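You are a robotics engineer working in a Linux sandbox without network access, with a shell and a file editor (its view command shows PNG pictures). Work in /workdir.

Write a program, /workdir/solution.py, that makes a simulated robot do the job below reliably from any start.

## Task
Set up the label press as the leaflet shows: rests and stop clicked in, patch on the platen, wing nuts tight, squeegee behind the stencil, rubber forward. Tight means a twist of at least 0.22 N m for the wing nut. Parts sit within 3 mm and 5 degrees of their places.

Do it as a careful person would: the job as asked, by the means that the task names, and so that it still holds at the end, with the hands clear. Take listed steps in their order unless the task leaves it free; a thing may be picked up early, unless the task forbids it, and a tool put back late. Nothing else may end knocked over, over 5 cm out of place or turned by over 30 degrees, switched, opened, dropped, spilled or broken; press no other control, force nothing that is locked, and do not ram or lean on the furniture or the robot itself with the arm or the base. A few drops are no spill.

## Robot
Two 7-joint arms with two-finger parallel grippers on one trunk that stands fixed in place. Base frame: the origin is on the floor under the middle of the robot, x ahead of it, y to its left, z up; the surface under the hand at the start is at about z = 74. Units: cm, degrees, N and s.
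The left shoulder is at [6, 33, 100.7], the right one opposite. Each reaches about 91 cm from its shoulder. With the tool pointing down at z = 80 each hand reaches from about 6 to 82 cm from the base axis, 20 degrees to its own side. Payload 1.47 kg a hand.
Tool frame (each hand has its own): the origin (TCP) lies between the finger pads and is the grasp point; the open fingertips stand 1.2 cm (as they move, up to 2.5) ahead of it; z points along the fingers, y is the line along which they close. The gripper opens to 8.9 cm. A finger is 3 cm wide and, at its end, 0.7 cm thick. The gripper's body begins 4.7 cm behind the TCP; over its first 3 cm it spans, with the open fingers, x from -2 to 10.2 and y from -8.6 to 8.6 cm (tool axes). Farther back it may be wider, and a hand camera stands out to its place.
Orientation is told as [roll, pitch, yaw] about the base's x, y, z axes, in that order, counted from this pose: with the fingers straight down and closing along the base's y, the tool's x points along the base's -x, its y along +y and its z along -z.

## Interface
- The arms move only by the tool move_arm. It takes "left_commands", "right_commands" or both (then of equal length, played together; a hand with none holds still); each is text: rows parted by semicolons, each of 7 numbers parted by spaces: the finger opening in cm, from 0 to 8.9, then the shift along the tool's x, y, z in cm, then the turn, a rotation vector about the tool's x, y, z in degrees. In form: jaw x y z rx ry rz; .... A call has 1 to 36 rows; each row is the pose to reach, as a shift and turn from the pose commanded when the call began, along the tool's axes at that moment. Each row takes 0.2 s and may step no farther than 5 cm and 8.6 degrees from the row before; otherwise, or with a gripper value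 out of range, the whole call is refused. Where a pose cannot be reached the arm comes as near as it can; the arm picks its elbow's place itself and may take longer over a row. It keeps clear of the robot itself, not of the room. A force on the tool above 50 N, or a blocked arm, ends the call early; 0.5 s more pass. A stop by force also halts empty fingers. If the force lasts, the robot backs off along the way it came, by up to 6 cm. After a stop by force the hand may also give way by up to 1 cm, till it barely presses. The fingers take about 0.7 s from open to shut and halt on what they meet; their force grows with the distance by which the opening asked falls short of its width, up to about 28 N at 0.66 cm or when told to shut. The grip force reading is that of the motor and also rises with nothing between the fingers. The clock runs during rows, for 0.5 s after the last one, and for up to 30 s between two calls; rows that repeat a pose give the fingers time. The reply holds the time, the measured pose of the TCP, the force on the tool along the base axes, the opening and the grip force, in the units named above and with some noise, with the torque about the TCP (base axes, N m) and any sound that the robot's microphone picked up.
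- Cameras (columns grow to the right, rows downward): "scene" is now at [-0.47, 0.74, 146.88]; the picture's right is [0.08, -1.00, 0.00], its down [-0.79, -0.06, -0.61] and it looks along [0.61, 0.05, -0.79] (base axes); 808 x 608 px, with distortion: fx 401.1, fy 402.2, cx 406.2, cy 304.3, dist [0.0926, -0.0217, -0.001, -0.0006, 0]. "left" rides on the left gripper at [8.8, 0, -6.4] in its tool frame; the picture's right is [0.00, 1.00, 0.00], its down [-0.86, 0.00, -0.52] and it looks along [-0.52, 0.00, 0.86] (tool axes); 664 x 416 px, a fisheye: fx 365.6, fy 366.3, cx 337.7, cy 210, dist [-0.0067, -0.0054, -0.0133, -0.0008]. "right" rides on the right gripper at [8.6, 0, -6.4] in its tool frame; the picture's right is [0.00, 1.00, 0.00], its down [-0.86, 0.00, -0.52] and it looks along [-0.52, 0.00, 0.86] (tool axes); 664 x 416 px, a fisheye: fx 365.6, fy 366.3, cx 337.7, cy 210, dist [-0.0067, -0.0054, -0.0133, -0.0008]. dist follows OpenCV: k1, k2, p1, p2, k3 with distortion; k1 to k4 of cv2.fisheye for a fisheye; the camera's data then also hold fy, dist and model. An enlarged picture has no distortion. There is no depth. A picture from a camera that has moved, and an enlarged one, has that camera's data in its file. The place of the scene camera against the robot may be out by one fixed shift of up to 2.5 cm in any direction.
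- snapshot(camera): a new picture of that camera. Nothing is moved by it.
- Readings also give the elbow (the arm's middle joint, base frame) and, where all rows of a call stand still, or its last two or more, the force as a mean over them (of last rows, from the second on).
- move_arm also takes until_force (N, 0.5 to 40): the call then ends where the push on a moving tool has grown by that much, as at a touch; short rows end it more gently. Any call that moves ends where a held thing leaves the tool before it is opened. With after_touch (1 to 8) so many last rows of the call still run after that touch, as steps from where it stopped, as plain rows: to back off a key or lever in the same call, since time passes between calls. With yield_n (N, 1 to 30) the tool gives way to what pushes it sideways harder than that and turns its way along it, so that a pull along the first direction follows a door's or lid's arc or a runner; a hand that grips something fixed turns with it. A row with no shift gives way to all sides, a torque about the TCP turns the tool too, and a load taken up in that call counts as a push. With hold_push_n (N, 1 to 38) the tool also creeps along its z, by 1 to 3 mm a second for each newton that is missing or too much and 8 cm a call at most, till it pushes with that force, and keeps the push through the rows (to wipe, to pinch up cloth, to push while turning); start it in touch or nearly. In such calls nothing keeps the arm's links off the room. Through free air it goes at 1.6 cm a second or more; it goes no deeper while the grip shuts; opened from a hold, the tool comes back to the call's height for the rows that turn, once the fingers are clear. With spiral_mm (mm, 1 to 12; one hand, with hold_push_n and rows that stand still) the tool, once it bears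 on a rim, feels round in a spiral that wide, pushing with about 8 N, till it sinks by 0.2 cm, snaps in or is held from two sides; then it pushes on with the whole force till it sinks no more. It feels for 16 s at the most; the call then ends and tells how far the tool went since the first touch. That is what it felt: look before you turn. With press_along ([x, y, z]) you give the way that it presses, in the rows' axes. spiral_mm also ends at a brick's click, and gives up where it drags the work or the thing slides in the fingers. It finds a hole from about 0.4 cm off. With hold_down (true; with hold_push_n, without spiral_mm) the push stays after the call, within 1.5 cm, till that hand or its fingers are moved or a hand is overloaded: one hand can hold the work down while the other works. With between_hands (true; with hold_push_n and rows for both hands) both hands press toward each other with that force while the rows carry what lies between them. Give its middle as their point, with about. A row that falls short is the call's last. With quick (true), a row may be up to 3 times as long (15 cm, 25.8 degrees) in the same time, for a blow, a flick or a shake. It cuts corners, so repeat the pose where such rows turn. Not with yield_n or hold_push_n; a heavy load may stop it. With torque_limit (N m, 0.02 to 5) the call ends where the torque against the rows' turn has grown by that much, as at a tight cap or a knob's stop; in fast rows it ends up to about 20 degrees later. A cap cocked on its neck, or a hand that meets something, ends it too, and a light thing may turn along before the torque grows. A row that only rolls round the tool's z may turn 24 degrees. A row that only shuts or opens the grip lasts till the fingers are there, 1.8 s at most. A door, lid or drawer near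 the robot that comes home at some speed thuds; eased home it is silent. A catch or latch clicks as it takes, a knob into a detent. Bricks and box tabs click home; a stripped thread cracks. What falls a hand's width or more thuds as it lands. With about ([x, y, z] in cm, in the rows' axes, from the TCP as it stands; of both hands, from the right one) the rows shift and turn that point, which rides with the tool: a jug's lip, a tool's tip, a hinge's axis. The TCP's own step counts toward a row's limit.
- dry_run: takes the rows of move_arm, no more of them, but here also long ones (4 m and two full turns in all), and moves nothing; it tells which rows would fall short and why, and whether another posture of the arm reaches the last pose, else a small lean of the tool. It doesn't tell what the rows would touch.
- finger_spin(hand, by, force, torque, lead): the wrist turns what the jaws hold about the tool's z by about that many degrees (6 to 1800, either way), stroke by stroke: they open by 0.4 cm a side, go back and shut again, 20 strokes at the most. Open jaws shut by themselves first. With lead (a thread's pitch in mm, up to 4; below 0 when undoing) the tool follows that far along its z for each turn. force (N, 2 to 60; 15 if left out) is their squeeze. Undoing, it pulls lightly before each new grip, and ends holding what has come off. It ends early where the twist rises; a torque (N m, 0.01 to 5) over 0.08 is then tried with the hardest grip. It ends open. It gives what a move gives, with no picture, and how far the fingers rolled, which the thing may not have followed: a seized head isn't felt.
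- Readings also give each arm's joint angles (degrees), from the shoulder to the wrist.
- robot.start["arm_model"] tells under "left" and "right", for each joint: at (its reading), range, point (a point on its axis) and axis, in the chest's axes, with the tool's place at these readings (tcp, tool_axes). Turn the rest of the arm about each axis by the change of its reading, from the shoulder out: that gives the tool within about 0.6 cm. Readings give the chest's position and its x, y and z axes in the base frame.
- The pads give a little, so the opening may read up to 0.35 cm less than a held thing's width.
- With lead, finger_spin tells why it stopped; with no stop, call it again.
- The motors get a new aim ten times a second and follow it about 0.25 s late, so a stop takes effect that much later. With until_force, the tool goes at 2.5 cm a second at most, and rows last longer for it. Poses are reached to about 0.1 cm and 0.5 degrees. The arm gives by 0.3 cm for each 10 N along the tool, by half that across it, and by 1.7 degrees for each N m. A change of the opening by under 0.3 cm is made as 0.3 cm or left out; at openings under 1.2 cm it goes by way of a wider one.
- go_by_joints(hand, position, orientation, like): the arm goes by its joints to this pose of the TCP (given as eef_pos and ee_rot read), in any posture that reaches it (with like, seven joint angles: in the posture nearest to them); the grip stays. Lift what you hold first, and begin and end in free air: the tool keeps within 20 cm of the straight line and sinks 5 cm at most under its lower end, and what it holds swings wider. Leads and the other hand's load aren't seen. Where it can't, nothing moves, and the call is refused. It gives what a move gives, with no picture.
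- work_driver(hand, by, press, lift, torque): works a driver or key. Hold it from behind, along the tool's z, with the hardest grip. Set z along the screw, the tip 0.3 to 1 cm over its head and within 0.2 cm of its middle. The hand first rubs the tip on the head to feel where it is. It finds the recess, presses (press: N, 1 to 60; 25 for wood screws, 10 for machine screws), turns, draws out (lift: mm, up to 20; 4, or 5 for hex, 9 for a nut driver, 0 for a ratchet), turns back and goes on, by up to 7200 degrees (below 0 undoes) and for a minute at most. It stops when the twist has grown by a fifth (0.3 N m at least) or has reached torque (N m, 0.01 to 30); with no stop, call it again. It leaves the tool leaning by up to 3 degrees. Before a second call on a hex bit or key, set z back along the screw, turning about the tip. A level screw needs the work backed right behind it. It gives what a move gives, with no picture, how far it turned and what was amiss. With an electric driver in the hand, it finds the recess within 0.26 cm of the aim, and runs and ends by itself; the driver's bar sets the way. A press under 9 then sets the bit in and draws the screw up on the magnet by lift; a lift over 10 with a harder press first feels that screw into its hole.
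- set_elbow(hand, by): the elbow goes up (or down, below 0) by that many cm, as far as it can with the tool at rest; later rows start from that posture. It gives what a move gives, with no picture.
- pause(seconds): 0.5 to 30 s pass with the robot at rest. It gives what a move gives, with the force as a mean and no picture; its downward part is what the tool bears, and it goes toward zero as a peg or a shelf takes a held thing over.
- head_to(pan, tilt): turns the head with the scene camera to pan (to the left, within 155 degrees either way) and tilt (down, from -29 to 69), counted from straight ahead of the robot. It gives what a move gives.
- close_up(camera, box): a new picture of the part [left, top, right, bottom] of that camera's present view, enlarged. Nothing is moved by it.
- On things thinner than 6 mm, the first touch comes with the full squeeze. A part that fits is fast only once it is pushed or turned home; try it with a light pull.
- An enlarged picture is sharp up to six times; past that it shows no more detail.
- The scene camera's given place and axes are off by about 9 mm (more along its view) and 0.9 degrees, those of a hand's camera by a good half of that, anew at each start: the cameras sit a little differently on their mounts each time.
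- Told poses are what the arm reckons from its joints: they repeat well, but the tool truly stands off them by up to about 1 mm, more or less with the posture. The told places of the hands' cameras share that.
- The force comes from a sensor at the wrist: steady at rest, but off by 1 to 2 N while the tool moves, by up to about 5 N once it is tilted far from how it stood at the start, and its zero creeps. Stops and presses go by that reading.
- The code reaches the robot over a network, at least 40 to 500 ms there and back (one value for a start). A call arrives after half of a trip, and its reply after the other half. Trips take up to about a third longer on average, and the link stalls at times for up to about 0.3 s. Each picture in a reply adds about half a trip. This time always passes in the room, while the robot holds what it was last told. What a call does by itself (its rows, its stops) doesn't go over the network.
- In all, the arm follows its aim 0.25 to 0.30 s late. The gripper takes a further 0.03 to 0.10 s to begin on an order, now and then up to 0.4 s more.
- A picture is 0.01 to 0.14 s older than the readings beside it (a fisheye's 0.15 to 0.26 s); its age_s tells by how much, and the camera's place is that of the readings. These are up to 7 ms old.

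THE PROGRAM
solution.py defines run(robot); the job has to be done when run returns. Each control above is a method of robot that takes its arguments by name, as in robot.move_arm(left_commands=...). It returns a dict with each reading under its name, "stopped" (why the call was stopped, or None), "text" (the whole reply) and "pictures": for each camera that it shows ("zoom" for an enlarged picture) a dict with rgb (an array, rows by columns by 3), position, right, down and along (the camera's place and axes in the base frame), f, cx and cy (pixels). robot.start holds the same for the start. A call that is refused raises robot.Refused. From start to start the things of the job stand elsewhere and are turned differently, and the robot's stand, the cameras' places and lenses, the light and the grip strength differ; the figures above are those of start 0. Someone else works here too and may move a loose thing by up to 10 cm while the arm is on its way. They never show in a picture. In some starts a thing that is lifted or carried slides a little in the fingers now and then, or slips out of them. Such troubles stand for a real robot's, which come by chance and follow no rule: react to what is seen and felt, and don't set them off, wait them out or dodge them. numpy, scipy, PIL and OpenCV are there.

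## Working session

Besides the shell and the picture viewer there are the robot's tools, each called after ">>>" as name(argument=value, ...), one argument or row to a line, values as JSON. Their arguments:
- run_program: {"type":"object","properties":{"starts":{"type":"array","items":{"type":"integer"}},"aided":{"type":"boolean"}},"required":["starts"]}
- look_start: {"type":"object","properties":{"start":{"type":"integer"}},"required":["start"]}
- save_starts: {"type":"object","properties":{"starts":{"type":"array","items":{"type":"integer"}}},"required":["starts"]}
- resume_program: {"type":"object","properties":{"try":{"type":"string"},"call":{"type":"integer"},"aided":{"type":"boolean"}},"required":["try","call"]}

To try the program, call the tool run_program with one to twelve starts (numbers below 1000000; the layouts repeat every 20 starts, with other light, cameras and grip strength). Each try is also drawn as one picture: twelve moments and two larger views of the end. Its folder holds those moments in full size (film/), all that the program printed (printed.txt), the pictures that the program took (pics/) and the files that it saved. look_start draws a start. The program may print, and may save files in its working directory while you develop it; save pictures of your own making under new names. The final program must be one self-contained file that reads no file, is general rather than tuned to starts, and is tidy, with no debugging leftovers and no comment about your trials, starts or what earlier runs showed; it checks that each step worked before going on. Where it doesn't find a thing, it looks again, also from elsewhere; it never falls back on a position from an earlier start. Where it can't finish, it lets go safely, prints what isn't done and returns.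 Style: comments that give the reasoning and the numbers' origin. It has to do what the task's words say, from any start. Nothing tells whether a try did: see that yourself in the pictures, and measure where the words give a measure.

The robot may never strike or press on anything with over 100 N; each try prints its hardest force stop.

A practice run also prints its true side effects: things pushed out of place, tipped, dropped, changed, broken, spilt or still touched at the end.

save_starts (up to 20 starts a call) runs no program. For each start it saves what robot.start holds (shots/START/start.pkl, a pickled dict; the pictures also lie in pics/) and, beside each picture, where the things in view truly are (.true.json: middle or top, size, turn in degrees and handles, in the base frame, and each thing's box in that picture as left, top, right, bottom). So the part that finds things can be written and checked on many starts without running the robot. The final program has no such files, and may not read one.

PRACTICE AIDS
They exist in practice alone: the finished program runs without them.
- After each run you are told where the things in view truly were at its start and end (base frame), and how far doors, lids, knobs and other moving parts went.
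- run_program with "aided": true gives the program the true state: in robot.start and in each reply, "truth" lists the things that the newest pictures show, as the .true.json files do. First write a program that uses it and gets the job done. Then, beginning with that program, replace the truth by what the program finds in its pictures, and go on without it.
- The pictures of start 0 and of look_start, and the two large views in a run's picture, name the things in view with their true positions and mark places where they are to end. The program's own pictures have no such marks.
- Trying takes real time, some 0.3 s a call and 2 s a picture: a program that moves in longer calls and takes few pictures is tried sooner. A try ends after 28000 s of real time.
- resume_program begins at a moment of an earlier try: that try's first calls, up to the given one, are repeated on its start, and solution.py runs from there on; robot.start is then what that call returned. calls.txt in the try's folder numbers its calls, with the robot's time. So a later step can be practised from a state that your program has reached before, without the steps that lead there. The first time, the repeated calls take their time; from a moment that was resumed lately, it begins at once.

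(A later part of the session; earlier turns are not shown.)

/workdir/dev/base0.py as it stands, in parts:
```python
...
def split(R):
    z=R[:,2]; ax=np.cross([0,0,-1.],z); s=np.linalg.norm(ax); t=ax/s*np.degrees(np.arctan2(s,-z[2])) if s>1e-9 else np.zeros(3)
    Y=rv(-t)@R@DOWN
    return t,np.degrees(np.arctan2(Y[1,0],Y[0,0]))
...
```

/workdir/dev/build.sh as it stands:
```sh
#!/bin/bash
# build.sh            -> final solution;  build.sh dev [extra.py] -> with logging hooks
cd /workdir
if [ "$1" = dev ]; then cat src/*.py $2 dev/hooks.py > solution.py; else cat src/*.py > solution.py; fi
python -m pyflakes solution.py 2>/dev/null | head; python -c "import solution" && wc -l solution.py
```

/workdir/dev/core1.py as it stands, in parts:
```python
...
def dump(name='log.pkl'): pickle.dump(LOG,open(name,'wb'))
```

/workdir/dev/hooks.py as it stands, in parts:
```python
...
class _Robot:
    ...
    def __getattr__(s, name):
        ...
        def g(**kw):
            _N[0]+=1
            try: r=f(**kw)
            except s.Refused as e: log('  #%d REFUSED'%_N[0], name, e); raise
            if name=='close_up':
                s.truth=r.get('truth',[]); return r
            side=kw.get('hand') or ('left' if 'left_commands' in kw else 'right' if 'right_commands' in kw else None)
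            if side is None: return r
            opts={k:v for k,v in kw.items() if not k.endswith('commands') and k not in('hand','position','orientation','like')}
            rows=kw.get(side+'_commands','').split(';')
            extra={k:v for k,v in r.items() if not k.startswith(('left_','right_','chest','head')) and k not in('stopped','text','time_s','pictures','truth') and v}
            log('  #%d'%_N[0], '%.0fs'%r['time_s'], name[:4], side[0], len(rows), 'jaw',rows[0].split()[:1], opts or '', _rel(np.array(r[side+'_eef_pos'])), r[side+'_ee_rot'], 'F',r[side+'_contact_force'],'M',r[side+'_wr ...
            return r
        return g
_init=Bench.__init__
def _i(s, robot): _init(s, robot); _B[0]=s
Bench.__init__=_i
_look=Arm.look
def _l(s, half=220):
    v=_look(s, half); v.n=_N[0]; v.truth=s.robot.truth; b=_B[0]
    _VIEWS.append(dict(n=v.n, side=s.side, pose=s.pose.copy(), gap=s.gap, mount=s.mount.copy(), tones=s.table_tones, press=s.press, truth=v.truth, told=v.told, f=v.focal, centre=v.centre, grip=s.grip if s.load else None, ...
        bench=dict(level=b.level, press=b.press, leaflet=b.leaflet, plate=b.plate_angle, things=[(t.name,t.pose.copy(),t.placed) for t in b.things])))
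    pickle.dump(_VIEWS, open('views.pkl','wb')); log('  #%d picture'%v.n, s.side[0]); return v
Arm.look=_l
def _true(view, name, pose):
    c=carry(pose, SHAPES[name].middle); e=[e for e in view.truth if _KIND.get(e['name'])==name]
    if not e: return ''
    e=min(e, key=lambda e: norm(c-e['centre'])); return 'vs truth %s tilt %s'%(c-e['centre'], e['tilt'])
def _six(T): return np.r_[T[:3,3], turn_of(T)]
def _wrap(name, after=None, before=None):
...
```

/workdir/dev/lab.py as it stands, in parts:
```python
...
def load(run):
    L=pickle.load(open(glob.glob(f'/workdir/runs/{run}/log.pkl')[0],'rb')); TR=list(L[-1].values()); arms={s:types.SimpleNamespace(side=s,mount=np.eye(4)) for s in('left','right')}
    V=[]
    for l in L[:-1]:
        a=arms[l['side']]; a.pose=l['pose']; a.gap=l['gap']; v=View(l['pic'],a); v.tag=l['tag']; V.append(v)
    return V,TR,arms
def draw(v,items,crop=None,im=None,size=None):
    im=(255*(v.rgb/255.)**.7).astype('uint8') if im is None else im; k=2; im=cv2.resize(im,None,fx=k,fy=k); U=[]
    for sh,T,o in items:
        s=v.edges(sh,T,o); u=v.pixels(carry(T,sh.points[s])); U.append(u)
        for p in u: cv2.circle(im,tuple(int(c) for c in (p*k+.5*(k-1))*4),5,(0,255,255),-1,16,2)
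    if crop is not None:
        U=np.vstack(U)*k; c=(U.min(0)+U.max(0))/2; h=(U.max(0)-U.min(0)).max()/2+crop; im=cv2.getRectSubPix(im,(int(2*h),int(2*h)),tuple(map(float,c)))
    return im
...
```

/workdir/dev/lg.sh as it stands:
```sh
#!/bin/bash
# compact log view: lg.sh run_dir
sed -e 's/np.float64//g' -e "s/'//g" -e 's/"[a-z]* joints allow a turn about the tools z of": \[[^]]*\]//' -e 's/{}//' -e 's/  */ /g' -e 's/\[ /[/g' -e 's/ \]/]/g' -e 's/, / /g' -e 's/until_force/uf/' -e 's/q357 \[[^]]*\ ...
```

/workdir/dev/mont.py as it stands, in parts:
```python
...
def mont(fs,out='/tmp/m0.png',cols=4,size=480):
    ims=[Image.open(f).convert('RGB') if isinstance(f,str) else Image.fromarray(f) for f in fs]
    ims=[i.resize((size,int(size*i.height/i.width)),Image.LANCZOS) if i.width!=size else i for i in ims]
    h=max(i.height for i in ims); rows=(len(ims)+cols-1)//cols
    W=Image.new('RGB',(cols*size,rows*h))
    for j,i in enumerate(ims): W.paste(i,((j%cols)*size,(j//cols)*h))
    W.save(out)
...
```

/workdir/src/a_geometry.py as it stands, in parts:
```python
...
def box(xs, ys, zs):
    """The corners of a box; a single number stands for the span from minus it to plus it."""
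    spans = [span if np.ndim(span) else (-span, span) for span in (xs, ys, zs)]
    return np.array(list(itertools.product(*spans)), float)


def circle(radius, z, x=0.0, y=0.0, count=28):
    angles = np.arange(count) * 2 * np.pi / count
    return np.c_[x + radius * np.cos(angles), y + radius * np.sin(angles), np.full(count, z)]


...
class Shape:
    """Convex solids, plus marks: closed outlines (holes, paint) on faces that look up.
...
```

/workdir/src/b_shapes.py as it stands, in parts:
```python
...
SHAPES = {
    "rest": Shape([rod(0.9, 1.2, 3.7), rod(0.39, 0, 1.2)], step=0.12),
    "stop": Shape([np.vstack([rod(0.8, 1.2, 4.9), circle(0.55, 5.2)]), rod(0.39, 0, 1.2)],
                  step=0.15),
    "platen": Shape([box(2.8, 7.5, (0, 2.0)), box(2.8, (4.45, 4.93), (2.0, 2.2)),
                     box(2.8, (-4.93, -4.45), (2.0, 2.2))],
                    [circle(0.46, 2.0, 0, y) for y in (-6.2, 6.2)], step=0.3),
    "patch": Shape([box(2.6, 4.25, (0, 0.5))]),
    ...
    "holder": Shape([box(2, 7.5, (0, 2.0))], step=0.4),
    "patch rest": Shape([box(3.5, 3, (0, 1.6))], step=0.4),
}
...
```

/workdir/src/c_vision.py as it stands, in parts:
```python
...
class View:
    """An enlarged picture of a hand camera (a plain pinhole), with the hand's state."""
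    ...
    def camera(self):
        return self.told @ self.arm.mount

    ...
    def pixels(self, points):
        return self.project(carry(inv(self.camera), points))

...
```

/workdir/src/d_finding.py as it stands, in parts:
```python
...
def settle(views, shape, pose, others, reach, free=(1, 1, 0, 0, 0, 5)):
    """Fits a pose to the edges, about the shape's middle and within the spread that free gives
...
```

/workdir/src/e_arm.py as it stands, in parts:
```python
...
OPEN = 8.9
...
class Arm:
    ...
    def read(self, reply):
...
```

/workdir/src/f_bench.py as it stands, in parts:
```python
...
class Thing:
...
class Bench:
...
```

View /workdir/runs/011_start18/film.png

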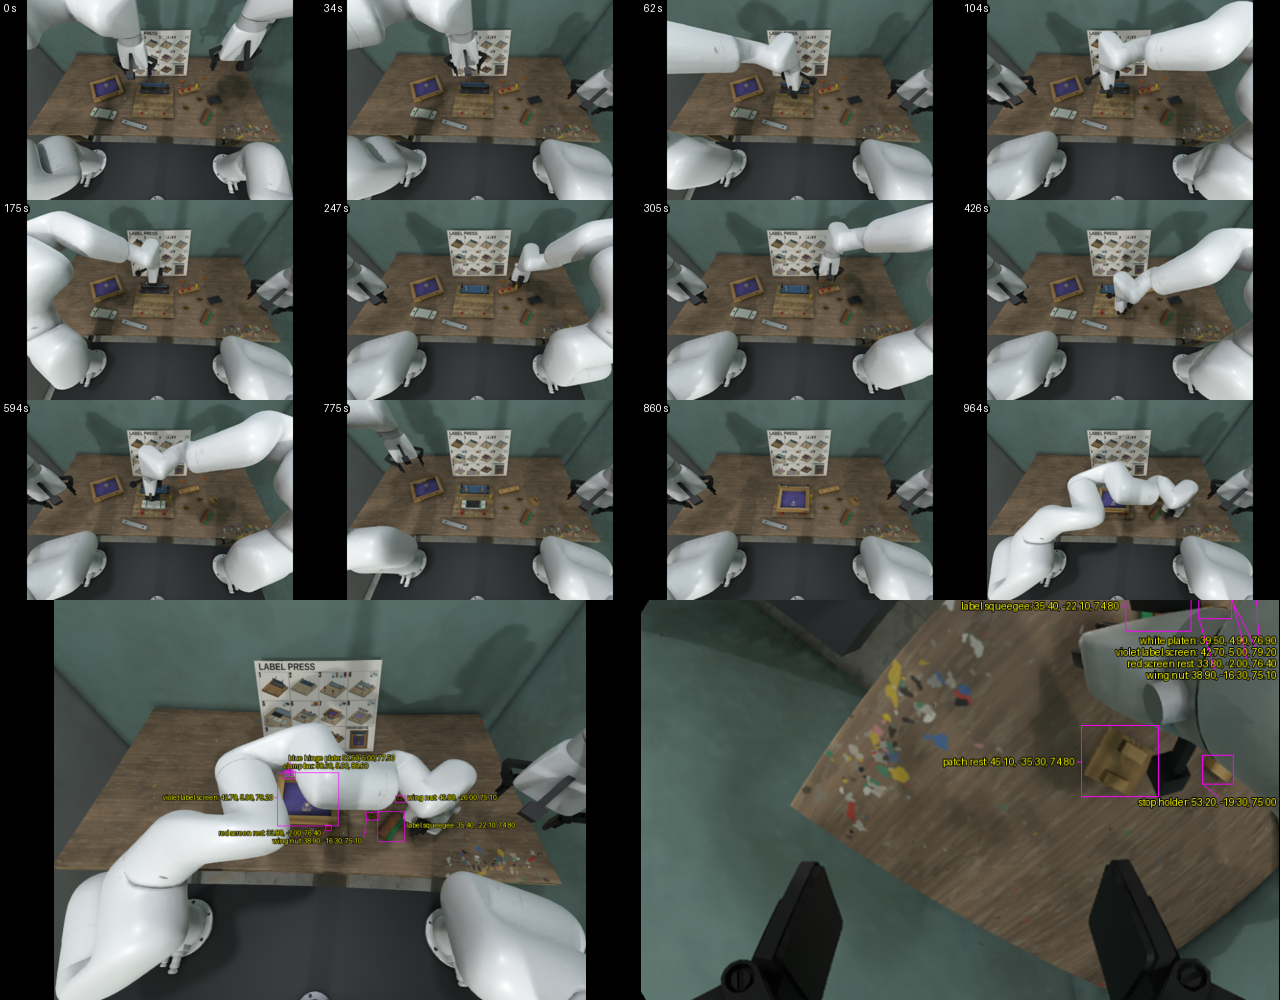

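```bash
cd /workdir; ls runs/011_start18/film; cat dev/mont.py; python - <<'E'
import pickle,glob,sys,numpy as np
sys.path.insert(0,'dev')
V=pickle.load(open('runs/011_start18/views.pkl','rb'))
P=sorted(glob.glob('runs/011_start18/pics/*_zoom.png'))
print(len(V),len(P))
for i,(v,p) in enumerate(zip(V,P)):
    print(i,v['n'],p[-12:-9],v['side'][0],v['load'],[e['name'] for e in v['truth'] if e['name']=='patch rest'])
E
```

```text
00_0s.png
01_34s.png
02_62s.png
03_104s.png
04_175s.png
05_247s.png
06_305s.png
07_426s.png
08_594s.png
09_775s.png
10_860s.png
11_964s.png
import sys,glob
from PIL import Image
def mont(fs,out='/tmp/m0.png',cols=4,size=480):
    ims=[Image.open(f).convert('RGB') if isinstance(f,str) else Image.fromarray(f) for f in fs]
    ims=[i.resize((size,int(size*i.height/i.width)),Image.LANCZOS) if i.width!=size else i for i in ims]
    h=max(i.height for i in ims); rows=(len(ims)+cols-1)//cols
    W=Image.new('RGB',(cols*size,rows*h))
    for j,i in enumerate(ims): W.paste(i,((j%cols)*size,(j//cols)*h))
    W.save(out)
if __name__=='__main__':
    mont(sys.argv[3:],cols=int(sys.argv[1]),size=int(sys.argv[2]))
80 80
0 8 010 r None ['patch rest']
1 13 016 r None ['patch rest']
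2 17 021 r None ['patch rest']
3 24 030 l None ['patch rest']
4 29 036 l None ['patch rest']
5 33 041 l None ['patch rest']
6 38 047 l None ['patch rest']
7 43 053 l None ['patch rest']
8 47 058 l None ['patch rest']
9 51 063 l None ['patch rest']
10 60 075 r None ['patch rest']
11 64 080 r None []
12 68 085 r None []
13 73 091 r None ['patch rest']
14 87 108 l None ['patch rest']
15 90 112 l None ['patch rest']
16 93 115 l None ['patch rest']
17 96 118 l None ['patch rest']
18 99 122 l None ['patch rest']
19 102 125 l None ['patch rest']
20 105 129 l None ['patch rest']
21 108 132 l None ['patch rest']
22 111 135 l None ['patch rest']
23 119 145 r None ['patch rest']
24 123 149 r None ['patch rest']
25 127 154 r None ['patch rest']
26 144 172 r stop ['patch rest']
27 148 177 r stop ['patch rest']
28 170 201 r None ['patch rest']
29 176 208 r None ['patch rest']
30 180 212 r None ['patch rest']
31 184 216 r None ['patch rest']
32 198 231 r rest ['patch rest']
33 202 236 r rest []
34 220 255 r None []
35 224 259 r None ['patch rest']
36 228 264 r None ['patch rest']
37 232 268 r None ['patch rest']
38 245 282 r rest ['patch rest']
39 249 286 r rest ['patch rest']
40 275 314 r None ['patch rest']
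41 283 322 l None ['patch rest']
42 288 327 l None ['patch rest']
43 294 334 l None ['patch rest']
44 303 343 l platen ['patch rest']
45 308 349 l platen ['patch rest']
46 320 362 l None ['patch rest']
47 327 369 r None ['patch rest']
48 331 373 r None ['patch rest']
49 337 380 r None ['patch rest']
50 351 394 r patch ['patch rest']
51 357 401 r patch ['patch rest']
52 368 412 r None ['patch rest']
53 372 416 r None ['patch rest']
54 376 420 r None ['patch rest']
55 381 426 r None ['patch rest']
56 395 440 r spacer ['patch rest']
57 399 444 r spacer ['patch rest']
58 410 456 r None ['patch rest']
59 416 463 r None ['patch rest']
60 420 467 r None ['patch rest']
61 425 472 r None ['patch rest']
62 440 488 r spacer ['patch rest']
63 445 493 r spacer []
64 458 506 r None []
65 466 515 l None ['patch rest']
66 470 519 l None ['patch rest']
67 475 524 l None ['patch rest']
68 484 533 l screen ['patch rest']
69 490 540 l screen ['patch rest']
70 499 549 l None ['patch rest']
71 503 553 l None ['patch rest']
72 508 558 l None ['patch rest']
73 517 568 r None []
74 534 585 r bar []
75 538 589 r bar ['patch rest']
76 549 601 r None ['patch rest']
77 554 606 r None ['patch rest']
78 559 611 r None ['patch rest']
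79 568 620 l None ['patch rest']
```

```bash
cd /workdir; cat > dev/vw.py <<'E'
import pickle,glob,sys,types
sys.path.insert(0,'/workdir/dev')
from lab import *
from PIL import Image
def views(run):
    V=pickle.load(open(f'/workdir/runs/{run}/views.pkl','rb')); P=sorted(glob.glob(f'/workdir/runs/{run}/pics/*_zoom.png'),key=lambda p:int(p.split('/')[-1].split('_')[0]))
    P=P[len(P)-len(V):]
    def get(i):
        v=V[i]; a=types.SimpleNamespace(side=v['side'],mount=v['mount'],pose=v['pose'],gap=v['gap'],table_tones=v['tones'],press=v['press'],grip=v['grip'])
        T=v['told']; w=View(dict(rgb=np.array(Image.open(P[i]).convert('RGB')),f=v['f'],cx=v['centre'][0],cy=v['centre'][1],position=T[:3,3],right=T[:3,0],down=T[:3,1],along=T[:3,2]),a); w.d=v; return w
    return V,get
def crop(v,p,r=6,g=.6):
    u=v.pixels(np.array(p,float)); h=int(r*v.focal/norm(v.camera[:3,3]-p))
    return (255*(cv2.getRectSubPix(v.rgb,(2*h,2*h),tuple(map(float,u)))/255.)**g).astype('uint8')
E
python - <<'E'
import sys; sys.path.insert(0,'/workdir/dev')
from vw import *
V,get=views('011_start18')
p=[45.1,-35.3,74.8]
print([e for e in V[47]['truth'] if 'patch' in e['name']])
mont([crop(get(i),p) for i in (47,48,49,50,53,54,60,77,78)],cols=3,size=400)
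E
```

```text
[{'name': 'black patch', 'centre': [45.1, -35.3, 75.8], 'size': [8.5, 5.2, 0.5], 'yaw': -71.0, 'tilt': 0, 'foot_top_z': [75.6, 76.1]}, {'name': 'patch rest', 'centre': [45.1, -35.3, 74.8], 'size': [6.0, 7.0, 1.6], 'yaw': -71.0, 'tilt': 0, 'foot_top_z': [74.0, 75.6]}]
```

View /tmp/m0.png

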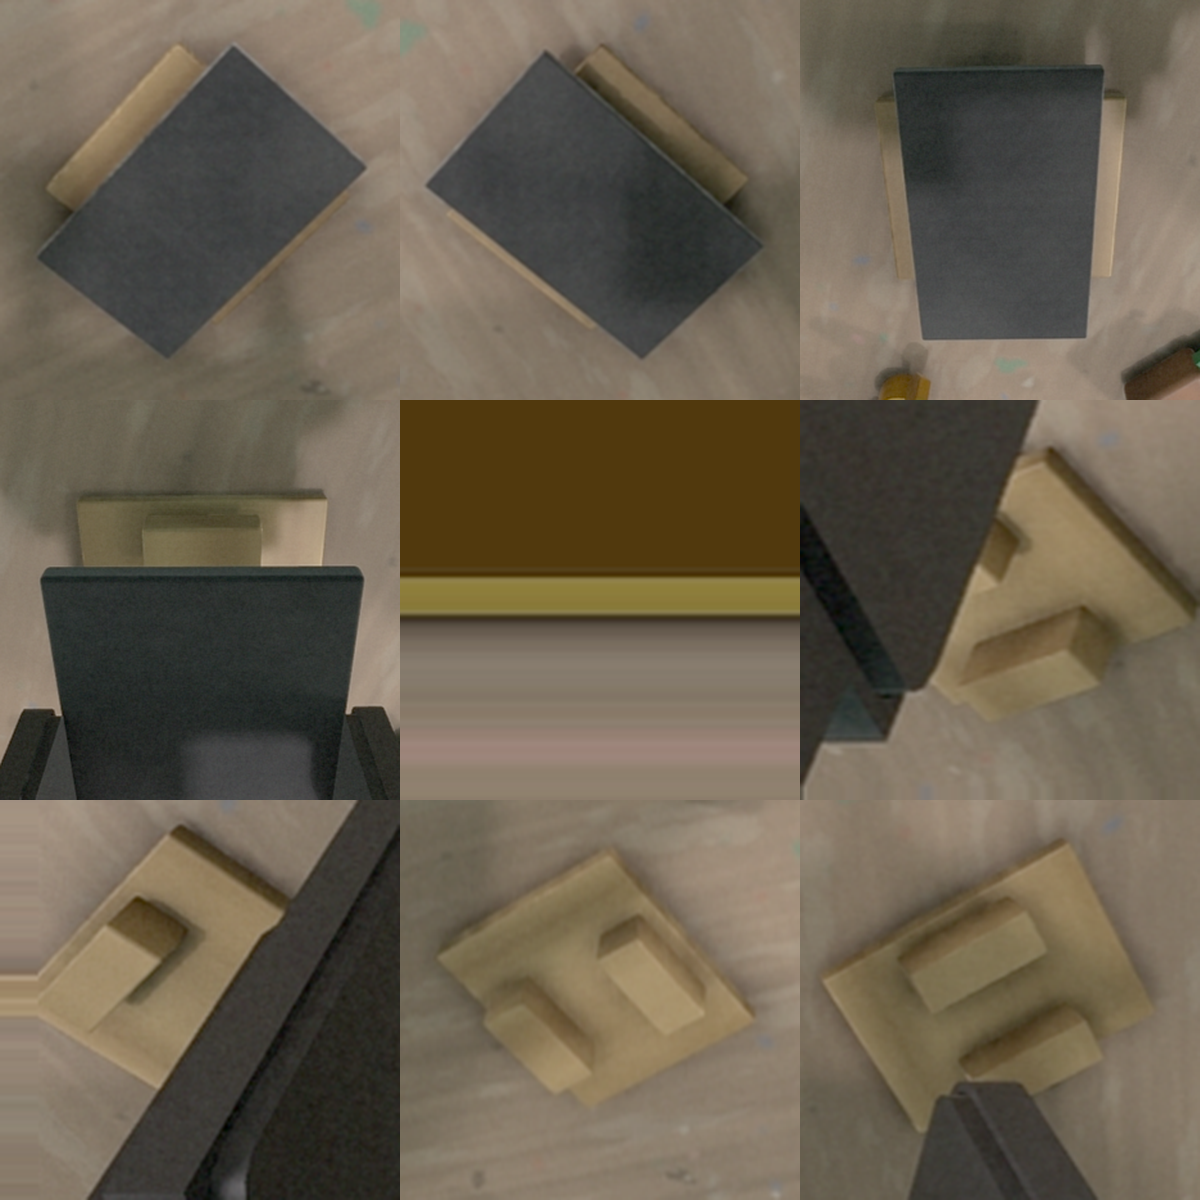

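```bash
cd /workdir; python - <<'E'
import sys; sys.path.insert(0,'/workdir/dev')
from vw import *
V,get=views('011_start18')
def c(i,n): return [e for e in V[i]['truth'] if n in e['name']][0]
for i in (41,46,52): print(c(i,'platen'))
print(c(52,'black'))
mont([crop(get(i),c(i,'platen')['centre'],r) for i,r in ((41,9),(42,9),(43,7),(46,7),(52,7),(57,7))],cols=3,size=560)
E
dev/lg.sh 011_start18 | awk '/PICK patch/,/PICK spacer/' | cut -c1-200 | head -48;  dev/lg.sh 011_start15 | awk '/PICK patch/,/Trace/' | cut -c1-260
```

```text
{'name': 'white platen', 'centre': [33.1, 35.7, 75.1], 'size': [15.0, 5.6, 2.2], 'yaw': -100.0, 'tilt': 0, 'foot_top_z': [74.0, 76.1]}
{'name': 'white platen', 'centre': [39.5, 4.9, 76.9], 'size': [15.0, 5.6, 2.2], 'yaw': 90.0, 'tilt': 0, 'foot_top_z': [75.8, 77.9]}
{'name': 'white platen', 'centre': [39.5, 4.9, 76.9], 'size': [15.0, 5.6, 2.2], 'yaw': 90.0, 'tilt': 0, 'foot_top_z': [75.8, 77.9]}
{'name': 'black patch', 'centre': [39.5, 5.0, 77.8], 'size': [8.5, 5.2, 0.5], 'yaw': 90.0, 'tilt': 0, 'foot_top_z': [77.6, 78.1]}
PICK patch right cost 0 width 5.2 [-9.46 -40.29 1.86]
 #332 563s r 20 jaw [8.900] [-9.31 -40.11 10.74] [-0.7 -0.8 121.0] F [0.2 0 0.2] M [-0.03 0.03 0.02] gap 8.89
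 #333 564s r 2 jaw [8.900] [-9.49 -40.35 10.09] [-0.2 0.2 108.8] F [0 0.1 0.1] M [-0.03 0.01 0.02] gap 8.89
 #334 565s go_b r 1 jaw [] [-9.48 -40.32 10.07] [-0.2 0.2 108.9] F [-0.1 0 -0.1] M [-0.02 -0.01 0.02] gap 8.89
 #335 566s r 1 jaw [8.900] [-9.48 -40.32 10.08] [-0.2 0.2 108.4] F [-0.1 0 0] M [-0.01 0 0.02] gap 8.89
 #337 picture r
 confirm patch [0.02 -0.01 0. 0. 0. 0.19] vs truth [-0.06 -0.01 0.12] tilt 0 score 0.85
 #338 569s r 2 jaw [6.600] [-9.5 -40.33 10.02] [0.3 0.1 108.4] F [-0.1 0.1 0.2] M [-0.02 -0.01 0.02] gap 6.56
 #339 571s r 4 jaw [6.600] [-9.39 -40.24 7.05] [-0.4 -0.2 108.9] F [0.1 0 0.1] M [-0.02 0.02 0.02] gap 6.56
 #340 572s r 2 jaw [6.600] [-9.48 -40.36 7.08] [0.2 0.1 108.9] F [0.1 -0.1 0.2] M [0.01 0.02 0.02] gap 6.56
 #341 573s r 2 jaw [6.600] [-9.38 -40.23 6.96] [0.2 0.1 108.9] F [0.1 -0.2 0.3] M [0.02 0.02 0.02] gap 6.56
 #342 574s r 2 jaw [6.600] [-9.5 -40.26 7.05] [-0.4 -0.2 108.9] F [0.1 -0.3 0.1] M [0.03 0.03 0.02] gap 6.56
 #343 575s r 2 jaw [6.600] [-9.35 -40.34 7.05] [0.2 0.1 108.4] F [0.3 -0.3 -0.1] M [0.03 0.06 0.02] gap 6.56
 #344 578s r 11 jaw [6.600] {uf: 4} [-9.49 -40.28 4.] [0.2 0.1 108.9] F [0.2 -0.3 0.2] M [0.03 0.04 0.02] gap 6.56
 #345 579s r 2 jaw [6.600] [-9.5 -40.29 4.02] [-0.5 -0.2 108.9] F [0 -0.4 0.1] M [0.04 0.01 0.02] gap 6.56
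 #346 580s r 2 jaw [6.600] [-9.41 -40.29 4.04] [0.2 0.1 108.9] F [0.3 -0.1 -0.1] M [-0.01 0.05 0.02] gap 6.56
 #347 582s r 2 jaw [0] [-9.42 -40.29 4.04] [0.2 0.1 108.9] F [0.2 -0.1 0.1] M [0 0.04 0.02] gap 5.19
 #348 584s r 5 jaw [0] [-9.41 -40.31 5.59] [0.2 0.1 108.9] F [0.1 -0.3 -0.2] M [0.02 0.02 0.02] gap 5.19
 #349 586s r 5 jaw [0] [-9.38 -40.32 10.05] [0.2 0.1 108.9] F [0.2 0 -0.1] M [-0.02 0.04 0.02] gap 5.19
 #351 picture r
 grip patch [-0.15 0.04 0.13 -0.82 -0.13 0.15] moved mid [-0.16 0.07 0.13] 0.8792328080172909 vs truth [-0.12 0.08 -0.11] tilt 1
 #352 592s r 20 jaw [0] [-9.15 -11.17 15.03] [-0.8 -0.3 -135.1] F [0.5 -0.1 0] M [0 0.07 0.02] gap 5.19
 #353 594s r 7 jaw [0] [-15.14 0.11 14.53] [-0.6 0 -89.9] F [0.4 -0.3 -0.1] M [0.02 0.06 0.01] gap 5.19
 #354 596s go_b r 1 jaw [] [-15.13 0.07 14.56] [-0.4 -0.2 -89.9] F [0 0.1 -0.1] M [-0.03 0 0.01] gap 5.19
 #355 597s r 2 jaw [0] [-15.19 0.24 8.59] [-0.9 0.3 -89.9] F [0.1 -0.1 -0.1] M [-0.01 0.02 0.01] gap 5.19
 #357 picture r
 grip patch [-0.01 -0.07 -0.03 0.17 0.15 0.1] moved mid [-0. -0.08 -0.03] 0.8742728293421795 vs truth [-0.09 -0.06 -0.07] tilt 0
 press [0.02 0.01 0. 0. 0. 0.05] abs [54.52 4.99 74.06]
 #358 600s r 3 jaw [0] [-14.99 0.19 6.9] [-0.6 0.2 -89.9] F [0.1 -0.2 -0.1] M [0 0.02 0.02] gap 5.19
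 #359 601s r 2 jaw [0] [-14.98 0.19 6.9] [-0.6 -0.3 -89.4] F [0.1 -0.2 -0.1] M [0.02 0.03 0.01] gap 5.19
 #360 602s r 2 jaw [0] [-15.1 0.18 6.99] [-0.6 0.2 -89.9] F [0.1 -0.2 0.1] M [0.01 0.02 0.01] gap 5.19
 #361 603s r 2 jaw [0] [-15.09 0.17 6.87] [-1.0 -0.3 -89.9] F [0.1 -0.1 0] M [0 0.03 0.01] gap 5.19
 #362 604s r 2 jaw [0] [-14.97 0.18 6.96] [-0.5 0.2 -89.4] F [0.1 0 -0.2] M [-0.02 0.03 0.02] gap 5.19
 #363 606s r 7 jaw [0] {uf: 4} [-15.03 0.13 6.02] [-0.6 0.1 -89.9] F [0.1 0.1 1.6] M [-0.05 0.04 0.01] gap 5.19
 lower left -0.31
 #364 608s r 2 jaw [6.800] [-15.02 0.13 5.93] [-0.6 0.1 -89.9] F [-0.2 -0.1 0.2] M [0.01 -0.01 0.02] gap 6.8
 #365 610s r 6 jaw [6.800] [-15.03 0.14 11.92] [-0.6 0.2 -89.9] F [-0.2 -0.2 -0.1] M [0 -0.01 0.01] gap 6.8
 #366 611s r 2 jaw [8.900] [-15.03 0.14 11.94] [-0.6 0.2 -89.9] F [-0.1 -0.1 0] M [-0.01 -0.01 0.01] gap 8.89
 #368 picture r
vs truth [-0.08 -0.02 0.31] tilt 0
 #369 616s r 14 jaw [8.900] [6.69 -19.75 13.43] [-0.1 7.8 -6.9] F [0.1 -0.3 0.8] M [0.04 0.01 0.01] gap 8.89
 #370 617s r 1 jaw [8.900] [6.79 -19.95 13.31] [-0.3 8.3 -7.7] F [-0.1 -0.1 0.2] M [0 0 0.01] gap 8.89
 #372 picture r
 #373 622s r 15 jaw [8.900] [8.03 -18.92 13.37] [0 8.0 -97.2] F [0.1 -0.1 0.5] M [0 0.02 0.01] gap 8.89
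 #374 623s r 1 jaw [8.900] [7.99 -18.83 13.33] [0 8.0 -97.2] F [0.1 -0.3 0.4] M [0.02 0.02 0.01] gap 8.89
 #376 picture r
 finds spacer [(0.82 7.8 -20.0 0.4 up)] vs truth [-0.08 0.01 0.07] tilt 0
PICK spacer right cost 0 width 2.4 [7.83 -19.96 0.41]
PICK patch right cost 0 width 5.2 [-19.18 -38.27 1.91]
 #356 539s r 4 jaw [8.900] [-19.23 -38.24 9.99] [0.2 0.3 -109.9] F [-0.1 0.4 0.1] M [-0.06 -0.01 0.01] gap 8.88
 #357 540s r 1 jaw [8.900] [-19.13 -38.24 10.11] [-0.2 0.1 -109.9] F [0.1 0.4 0] M [-0.06 0.03 0] gap 8.88
 #359 picture r
 confirm patch [0.01 -0.03 0. 0. 0. 0.02] vs truth [-0.04 0.15 0.08] tilt 0 score 0.86
 #360 543s r 2 jaw [6.600] [-19.13 -38.23 10.12] [0 -0.3 -109.9] F [0.1 0.6 0] M [-0.09 0.03 0.01] gap 6.57
 #361 545s r 5 jaw [6.600] [-19.23 -38.25 7.07] [-0.3 0.1 -109.9] F [-0.1 0.6 0.1] M [-0.1 0 0.01] gap 6.57
 #362 546s r 2 jaw [6.600] [-19.11 -38.24 7.09] [0.2 0.3 -109.9] F [-0.1 0.4 0] M [-0.06 0 0.01] gap 6.57
 #363 547s r 2 jaw [6.600] [-19.2 -38.24 7.09] [-0.1 -0.4 -110.4] F [-0.1 0.5 0.2] M [-0.07 0 0.01] gap 6.57
 #364 548s r 2 jaw [6.600] [-19.2 -38.24 7.11] [0.2 0.3 -109.9] F [0 0.2 0.1] M [-0.04 0.01 0.01] gap 6.57
 #365 549s r 2 jaw [6.600] [-19.13 -38.23 7.08] [-0.1 -0.4 -109.9] F [-0.2 0.7 0.3] M [-0.12 -0.01 0.01] gap 6.57
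 #366 552s r 10 jaw [6.600] {uf: 4} [-19.22 -38.27 4.07] [0.1 0.3 -109.9] F [0 0.1 -0.3] M [-0.02 0.01 0.01] gap 6.57
 #367 552s r 2 jaw [6.600] [-19.2 -38.27 4.09] [0.2 0.3 -109.9] F [-0.2 0.3 0.1] M [-0.05 -0.01 0.01] gap 6.57
 #368 554s r 2 jaw [6.600] [-19.08 -38.26 4.1] [-0.1 -0.4 -109.9] F [0.1 0.4 -0.1] M [-0.07 0.02 0] gap 6.57
 #369 555s r 2 jaw [6.600] [-19.2 -38.17 4.01] [-0.3 0.1 -109.9] F [-0.2 0.3 0] M [-0.05 -0.02 0.01] gap 6.57
 #370 556s r 2 jaw [6.600] [-19.22 -38.25 4.1] [0.1 0.3 -109.9] F [-0.1 0.8 -0.1] M [-0.12 0 0.01] gap 6.57
 #371 557s r 2 jaw [6.600] [-19.21 -38.23 4.1] [-0.2 -0.4 -109.8] F [0.2 0.3 0] M [-0.06 0.04 0.01] gap 6.57
 #372 558s r 2 jaw [0] [-19.06 -38.29 4.61] [0.3 0 -109.8] F [-0.3 0.5 2.3] M [0 0.06 0.02] gap 1.45 STOP row 1 the force on the tool passed its limit at 50 N (the readings are from after the stop); the commanded pose is now the measured one { stops so far: 1 
TROUBLE the fingers shut to 1.45 cm on the patch
Traceback (most recent call last):
```

View /tmp/m0.png

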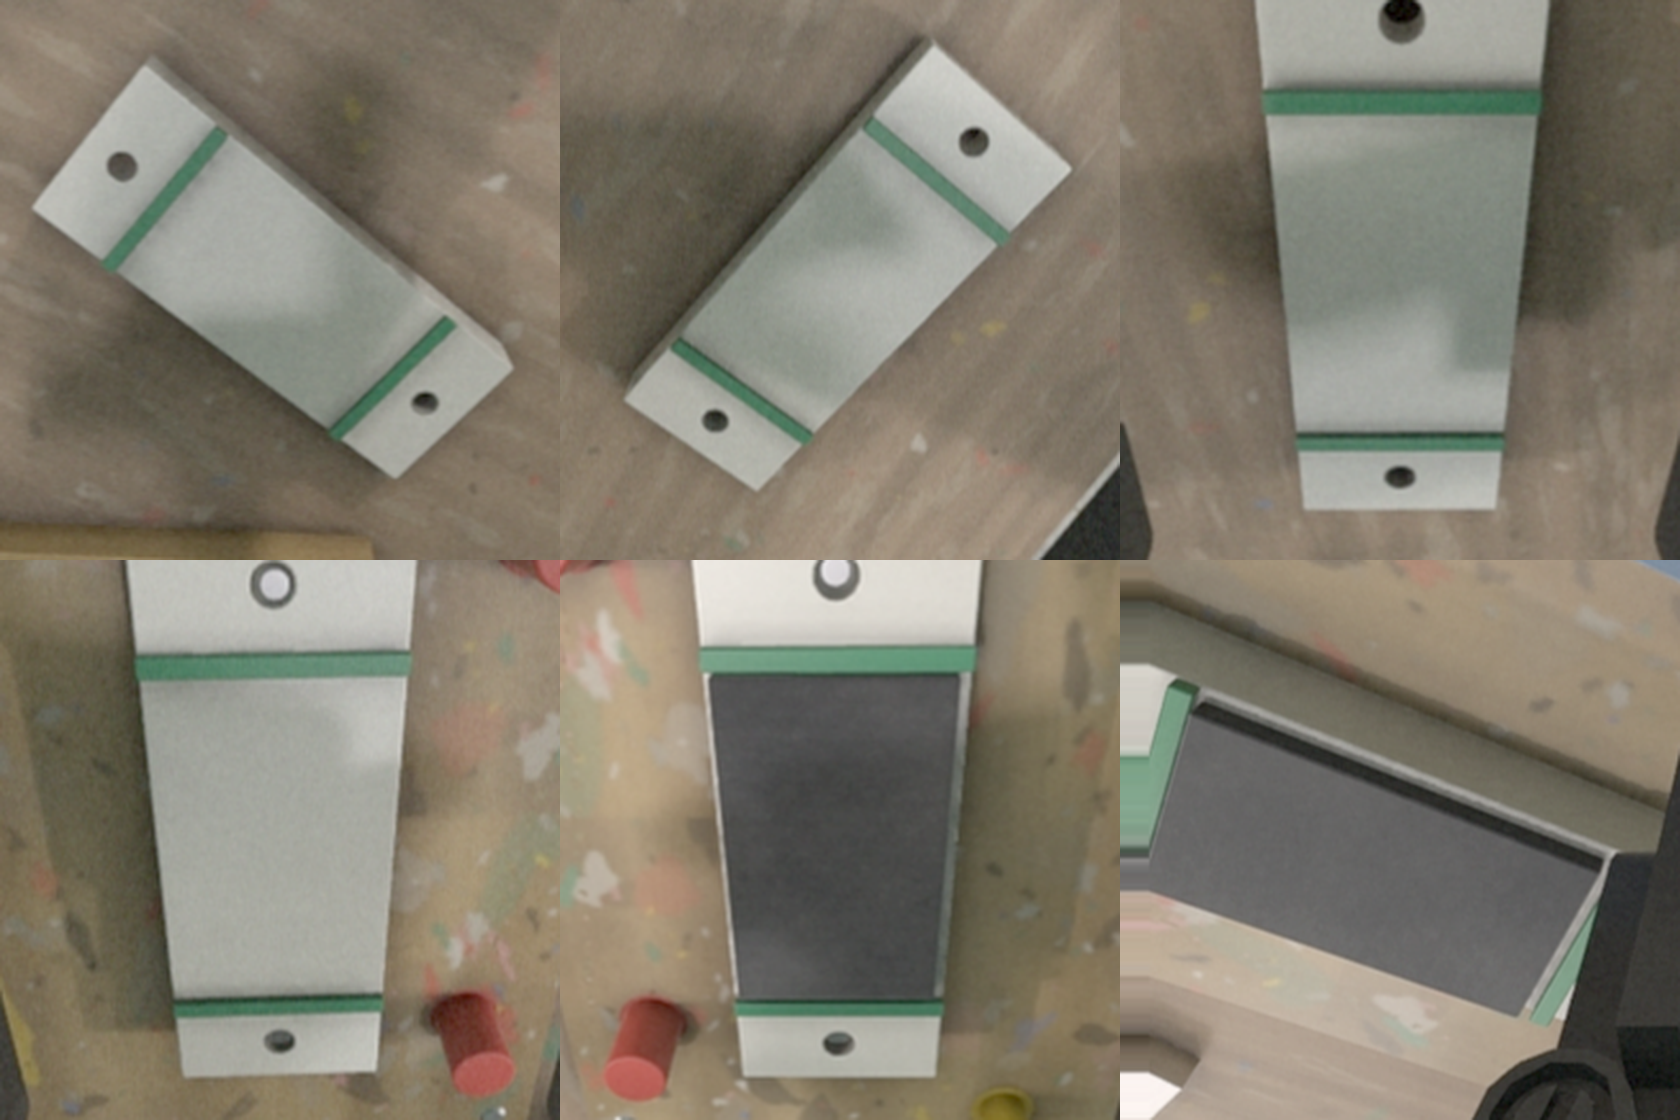

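```bash
cd /workdir; cat > dev/mkres.py <<'E'
"""mkres.py RUN CALL -> dev/state.py: the bench as it was at the last picture at or before CALL+1"""
import sys,pickle,base64,zlib,glob,numpy as np
run,call=sys.argv[1],int(sys.argv[2]); start=int(run.split('start')[1])
V=[v for v in pickle.load(open(f'/workdir/runs/{run}/views.pkl','rb')) if v['n']<=call+1]
import os
f=f'/workdir/runs/{run}/start.pkl'
S=pickle.load(open(f if os.path.exists(f) else f'/workdir/shots/{start}/start.pkl','rb'))
def L(x):
    if isinstance(x,np.ndarray): return ('A',x.tolist())
    if isinstance(x,dict): return {k:L(v) for k,v in x.items()}
    if isinstance(x,(list,tuple)): return [L(v) for v in x]
    return float(x) if isinstance(x,np.floating) else x
arms={s:{k:[v for v in V if v['side']==s][-1][k] for k in('mount','tones','press')} for s in('left','right')}
st=L(dict(call=call,model=S['arm_model'],chest=S['chest position'],arms=arms,bench=V[-1]['bench'])) 
open('/workdir/dev/state.py','w').write('\n_STATE=%r\n'%st)
print(V[-1]['n'],[(t[0],t[2]) for t in V[-1]['bench']['things']])
E
python - <<'E'
import re
s=open('/workdir/dev/hooks.py').read()
s=s.replace("""if not k.startswith(('left_','right_','chest','head')) and k not in('stopped','text','time_s','pictures','truth') and v}
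""","""if not k.startswith(('left_','right_','chest','head')) and 'joints allow' not in k and k not in('stopped','text','time_s','pictures','truth') and v}
            odd=[l for l in r['text'].split('\\n') if l.strip() and not any(l.startswith(k) for k in r) and l.strip() not in str(r['stopped'])]
            if odd: extra['TEXT']=odd
""")
s=s.replace("""_init=Bench.__init__
def _i(s, robot): _init(s, robot); _B[0]=s
""","""_init=Bench.__init__
def _U(x):
    if isinstance(x,tuple) and x[0]=='A': return np.array(x[1])
    if isinstance(x,dict): return {k:_U(v) for k,v in x.items()}
    return [_U(v) for v in x] if isinstance(x,list) else x
def _i(s, robot):
    st=_U(globals().get('_STATE'))
    if st: robot.start={'arm_model':st['model'],'chest position':st['chest'],**robot.start}; _N[0]=st['call']
    pickle.dump({k:robot.start[k] for k in('arm_model','chest position')},open('start.pkl','wb'))
    _init(s, robot); _B[0]=s
    if st:
        for a in s.arms: d=st['arms'][a.side]; a.mount,a.table_tones,a.press=d['mount'],np.float32(d['tones']),d['press']; a.jaw=round(min(a.gap,OPEN),1)
        d=st['bench']; s.level,s.press,s.leaflet,s.plate_angle=d['level'],d['press'],d['leaflet'],d['plate']
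        for n,p,pl in d['things']: s.things.append(Thing(n,p)); s.things[-1].placed=pl
""")
open('/workdir/dev/hooks.py','w').write(s)
s=open('/workdir/src/b_shapes.py').read()
s=s.replace("""Shape([box(2.8, 7.5, (0, 2.0)), box(2.8, (4.45, 4.93), (2.0, 2.2)),
                     box(2.8, (-4.93, -4.45), (2.0, 2.2))],
                    [circle(0.46, 2.0, 0, y)""","""Shape([box(2.8, 7.5, (0, 1.8)), box(2.8, (4.45, 4.93), (1.8, 2.15)),
                     box(2.8, (-4.93, -4.45), (1.8, 2.15))],
                    [circle(0.46, 1.8, 0, y)""")
s=s.replace("""Shape([box(3.5, 3, (0, 1.6))], step=0.4)""","""Shape([box(3.5, 3, (0, 0.4)), box(1.6, 2.6, (0.4, 1.6))], step=0.4)""")
open('/workdir/src/b_shapes.py','w').write(s)
E
sed -i 's|cat src/\*.py $2 dev/hooks.py|cat src/*.py $2 $3 dev/hooks.py|' dev/build.sh
ls shots | tr '\n' ' '; python dev/mkres.py 011_start18 548; sed -n 545,550p runs/011_start18/calls.txt
python - <<'E'
import sys; sys.path.insert(0,'/workdir/dev')
from vw import *
V,get=views('011_start18')
# platen with the new model, and patch rest outline
for i in (41,42,43,46,52):
    v=get(i); T=[t for t in V[i]['bench']['things'] if t[0]=='platen'][0][1]
    for free in ((1,1,0,0,0,5),(1,1,1,0,0,5)):
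        P,sh=settle([v],SHAPES['platen'],T,[],.2,free); print(i,P[:3,3],round(sh,2),end=' | ')
    print()
ims=[]
for i in (77,78):
    v=get(i); T=[t for t in V[i]['bench']['things'] if t[0]=='patch rest'][0][1]
    ims.append(draw(v,[(SHAPES['patch rest'],T,[])],crop=20))
v=get(43); T=[t for t in V[44]['bench']['things'] if t[0]=='platen'][0][1]; ims.append(draw(v,[(SHAPES['platen'],settle([v],SHAPES['platen'],T,[],.2)[0],[])],crop=20))
v=get(76); ims.append(v.rgb)
mont(ims,cols=2,size=600)
E
```

```text
0 1 10 1005 1017 105 11 12 125 13 137 14 15 16 17 18 19 2 20 2003 2012 21 22 23 25 3 37 4 45 5 57 6 65 7 8 9 549 [('squeegee', False), ('nut', False), ('nut', False), ('holder', False), ('stop', True), ('rest', True), ('rest', True), ('platen', True), ('patch', True), ('patch rest', False), ('spacer', True), ('spacer', True), ('screen', True), ('bar', True)]
545 912.2 s move_arm
546 914.3 s move_arm
547 915.9 s move_arm
548 917.0 s pause
549 917.2 s close_up
550 920.7 s move_arm
41 [33.14 35.78 74.07] 0.82 | 41 [33.12 35.77 74.12] 0.82 | 
42 [33.19 35.78 74.07] 0.83 | 42 [33.2  35.77 74.1 ] 0.83 | 
43 [33.15 35.84 74.07] 0.79 | 43 [33.15 35.85 74.11] 0.8 | 
46 [39.6   4.83 75.88] 0.79 | 46 [39.61  4.81 75.94] 0.78 | 
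52 [39.45  4.92 75.88] 0.75 | 52 [39.45  4.92 75.89] 0.75 | 
```

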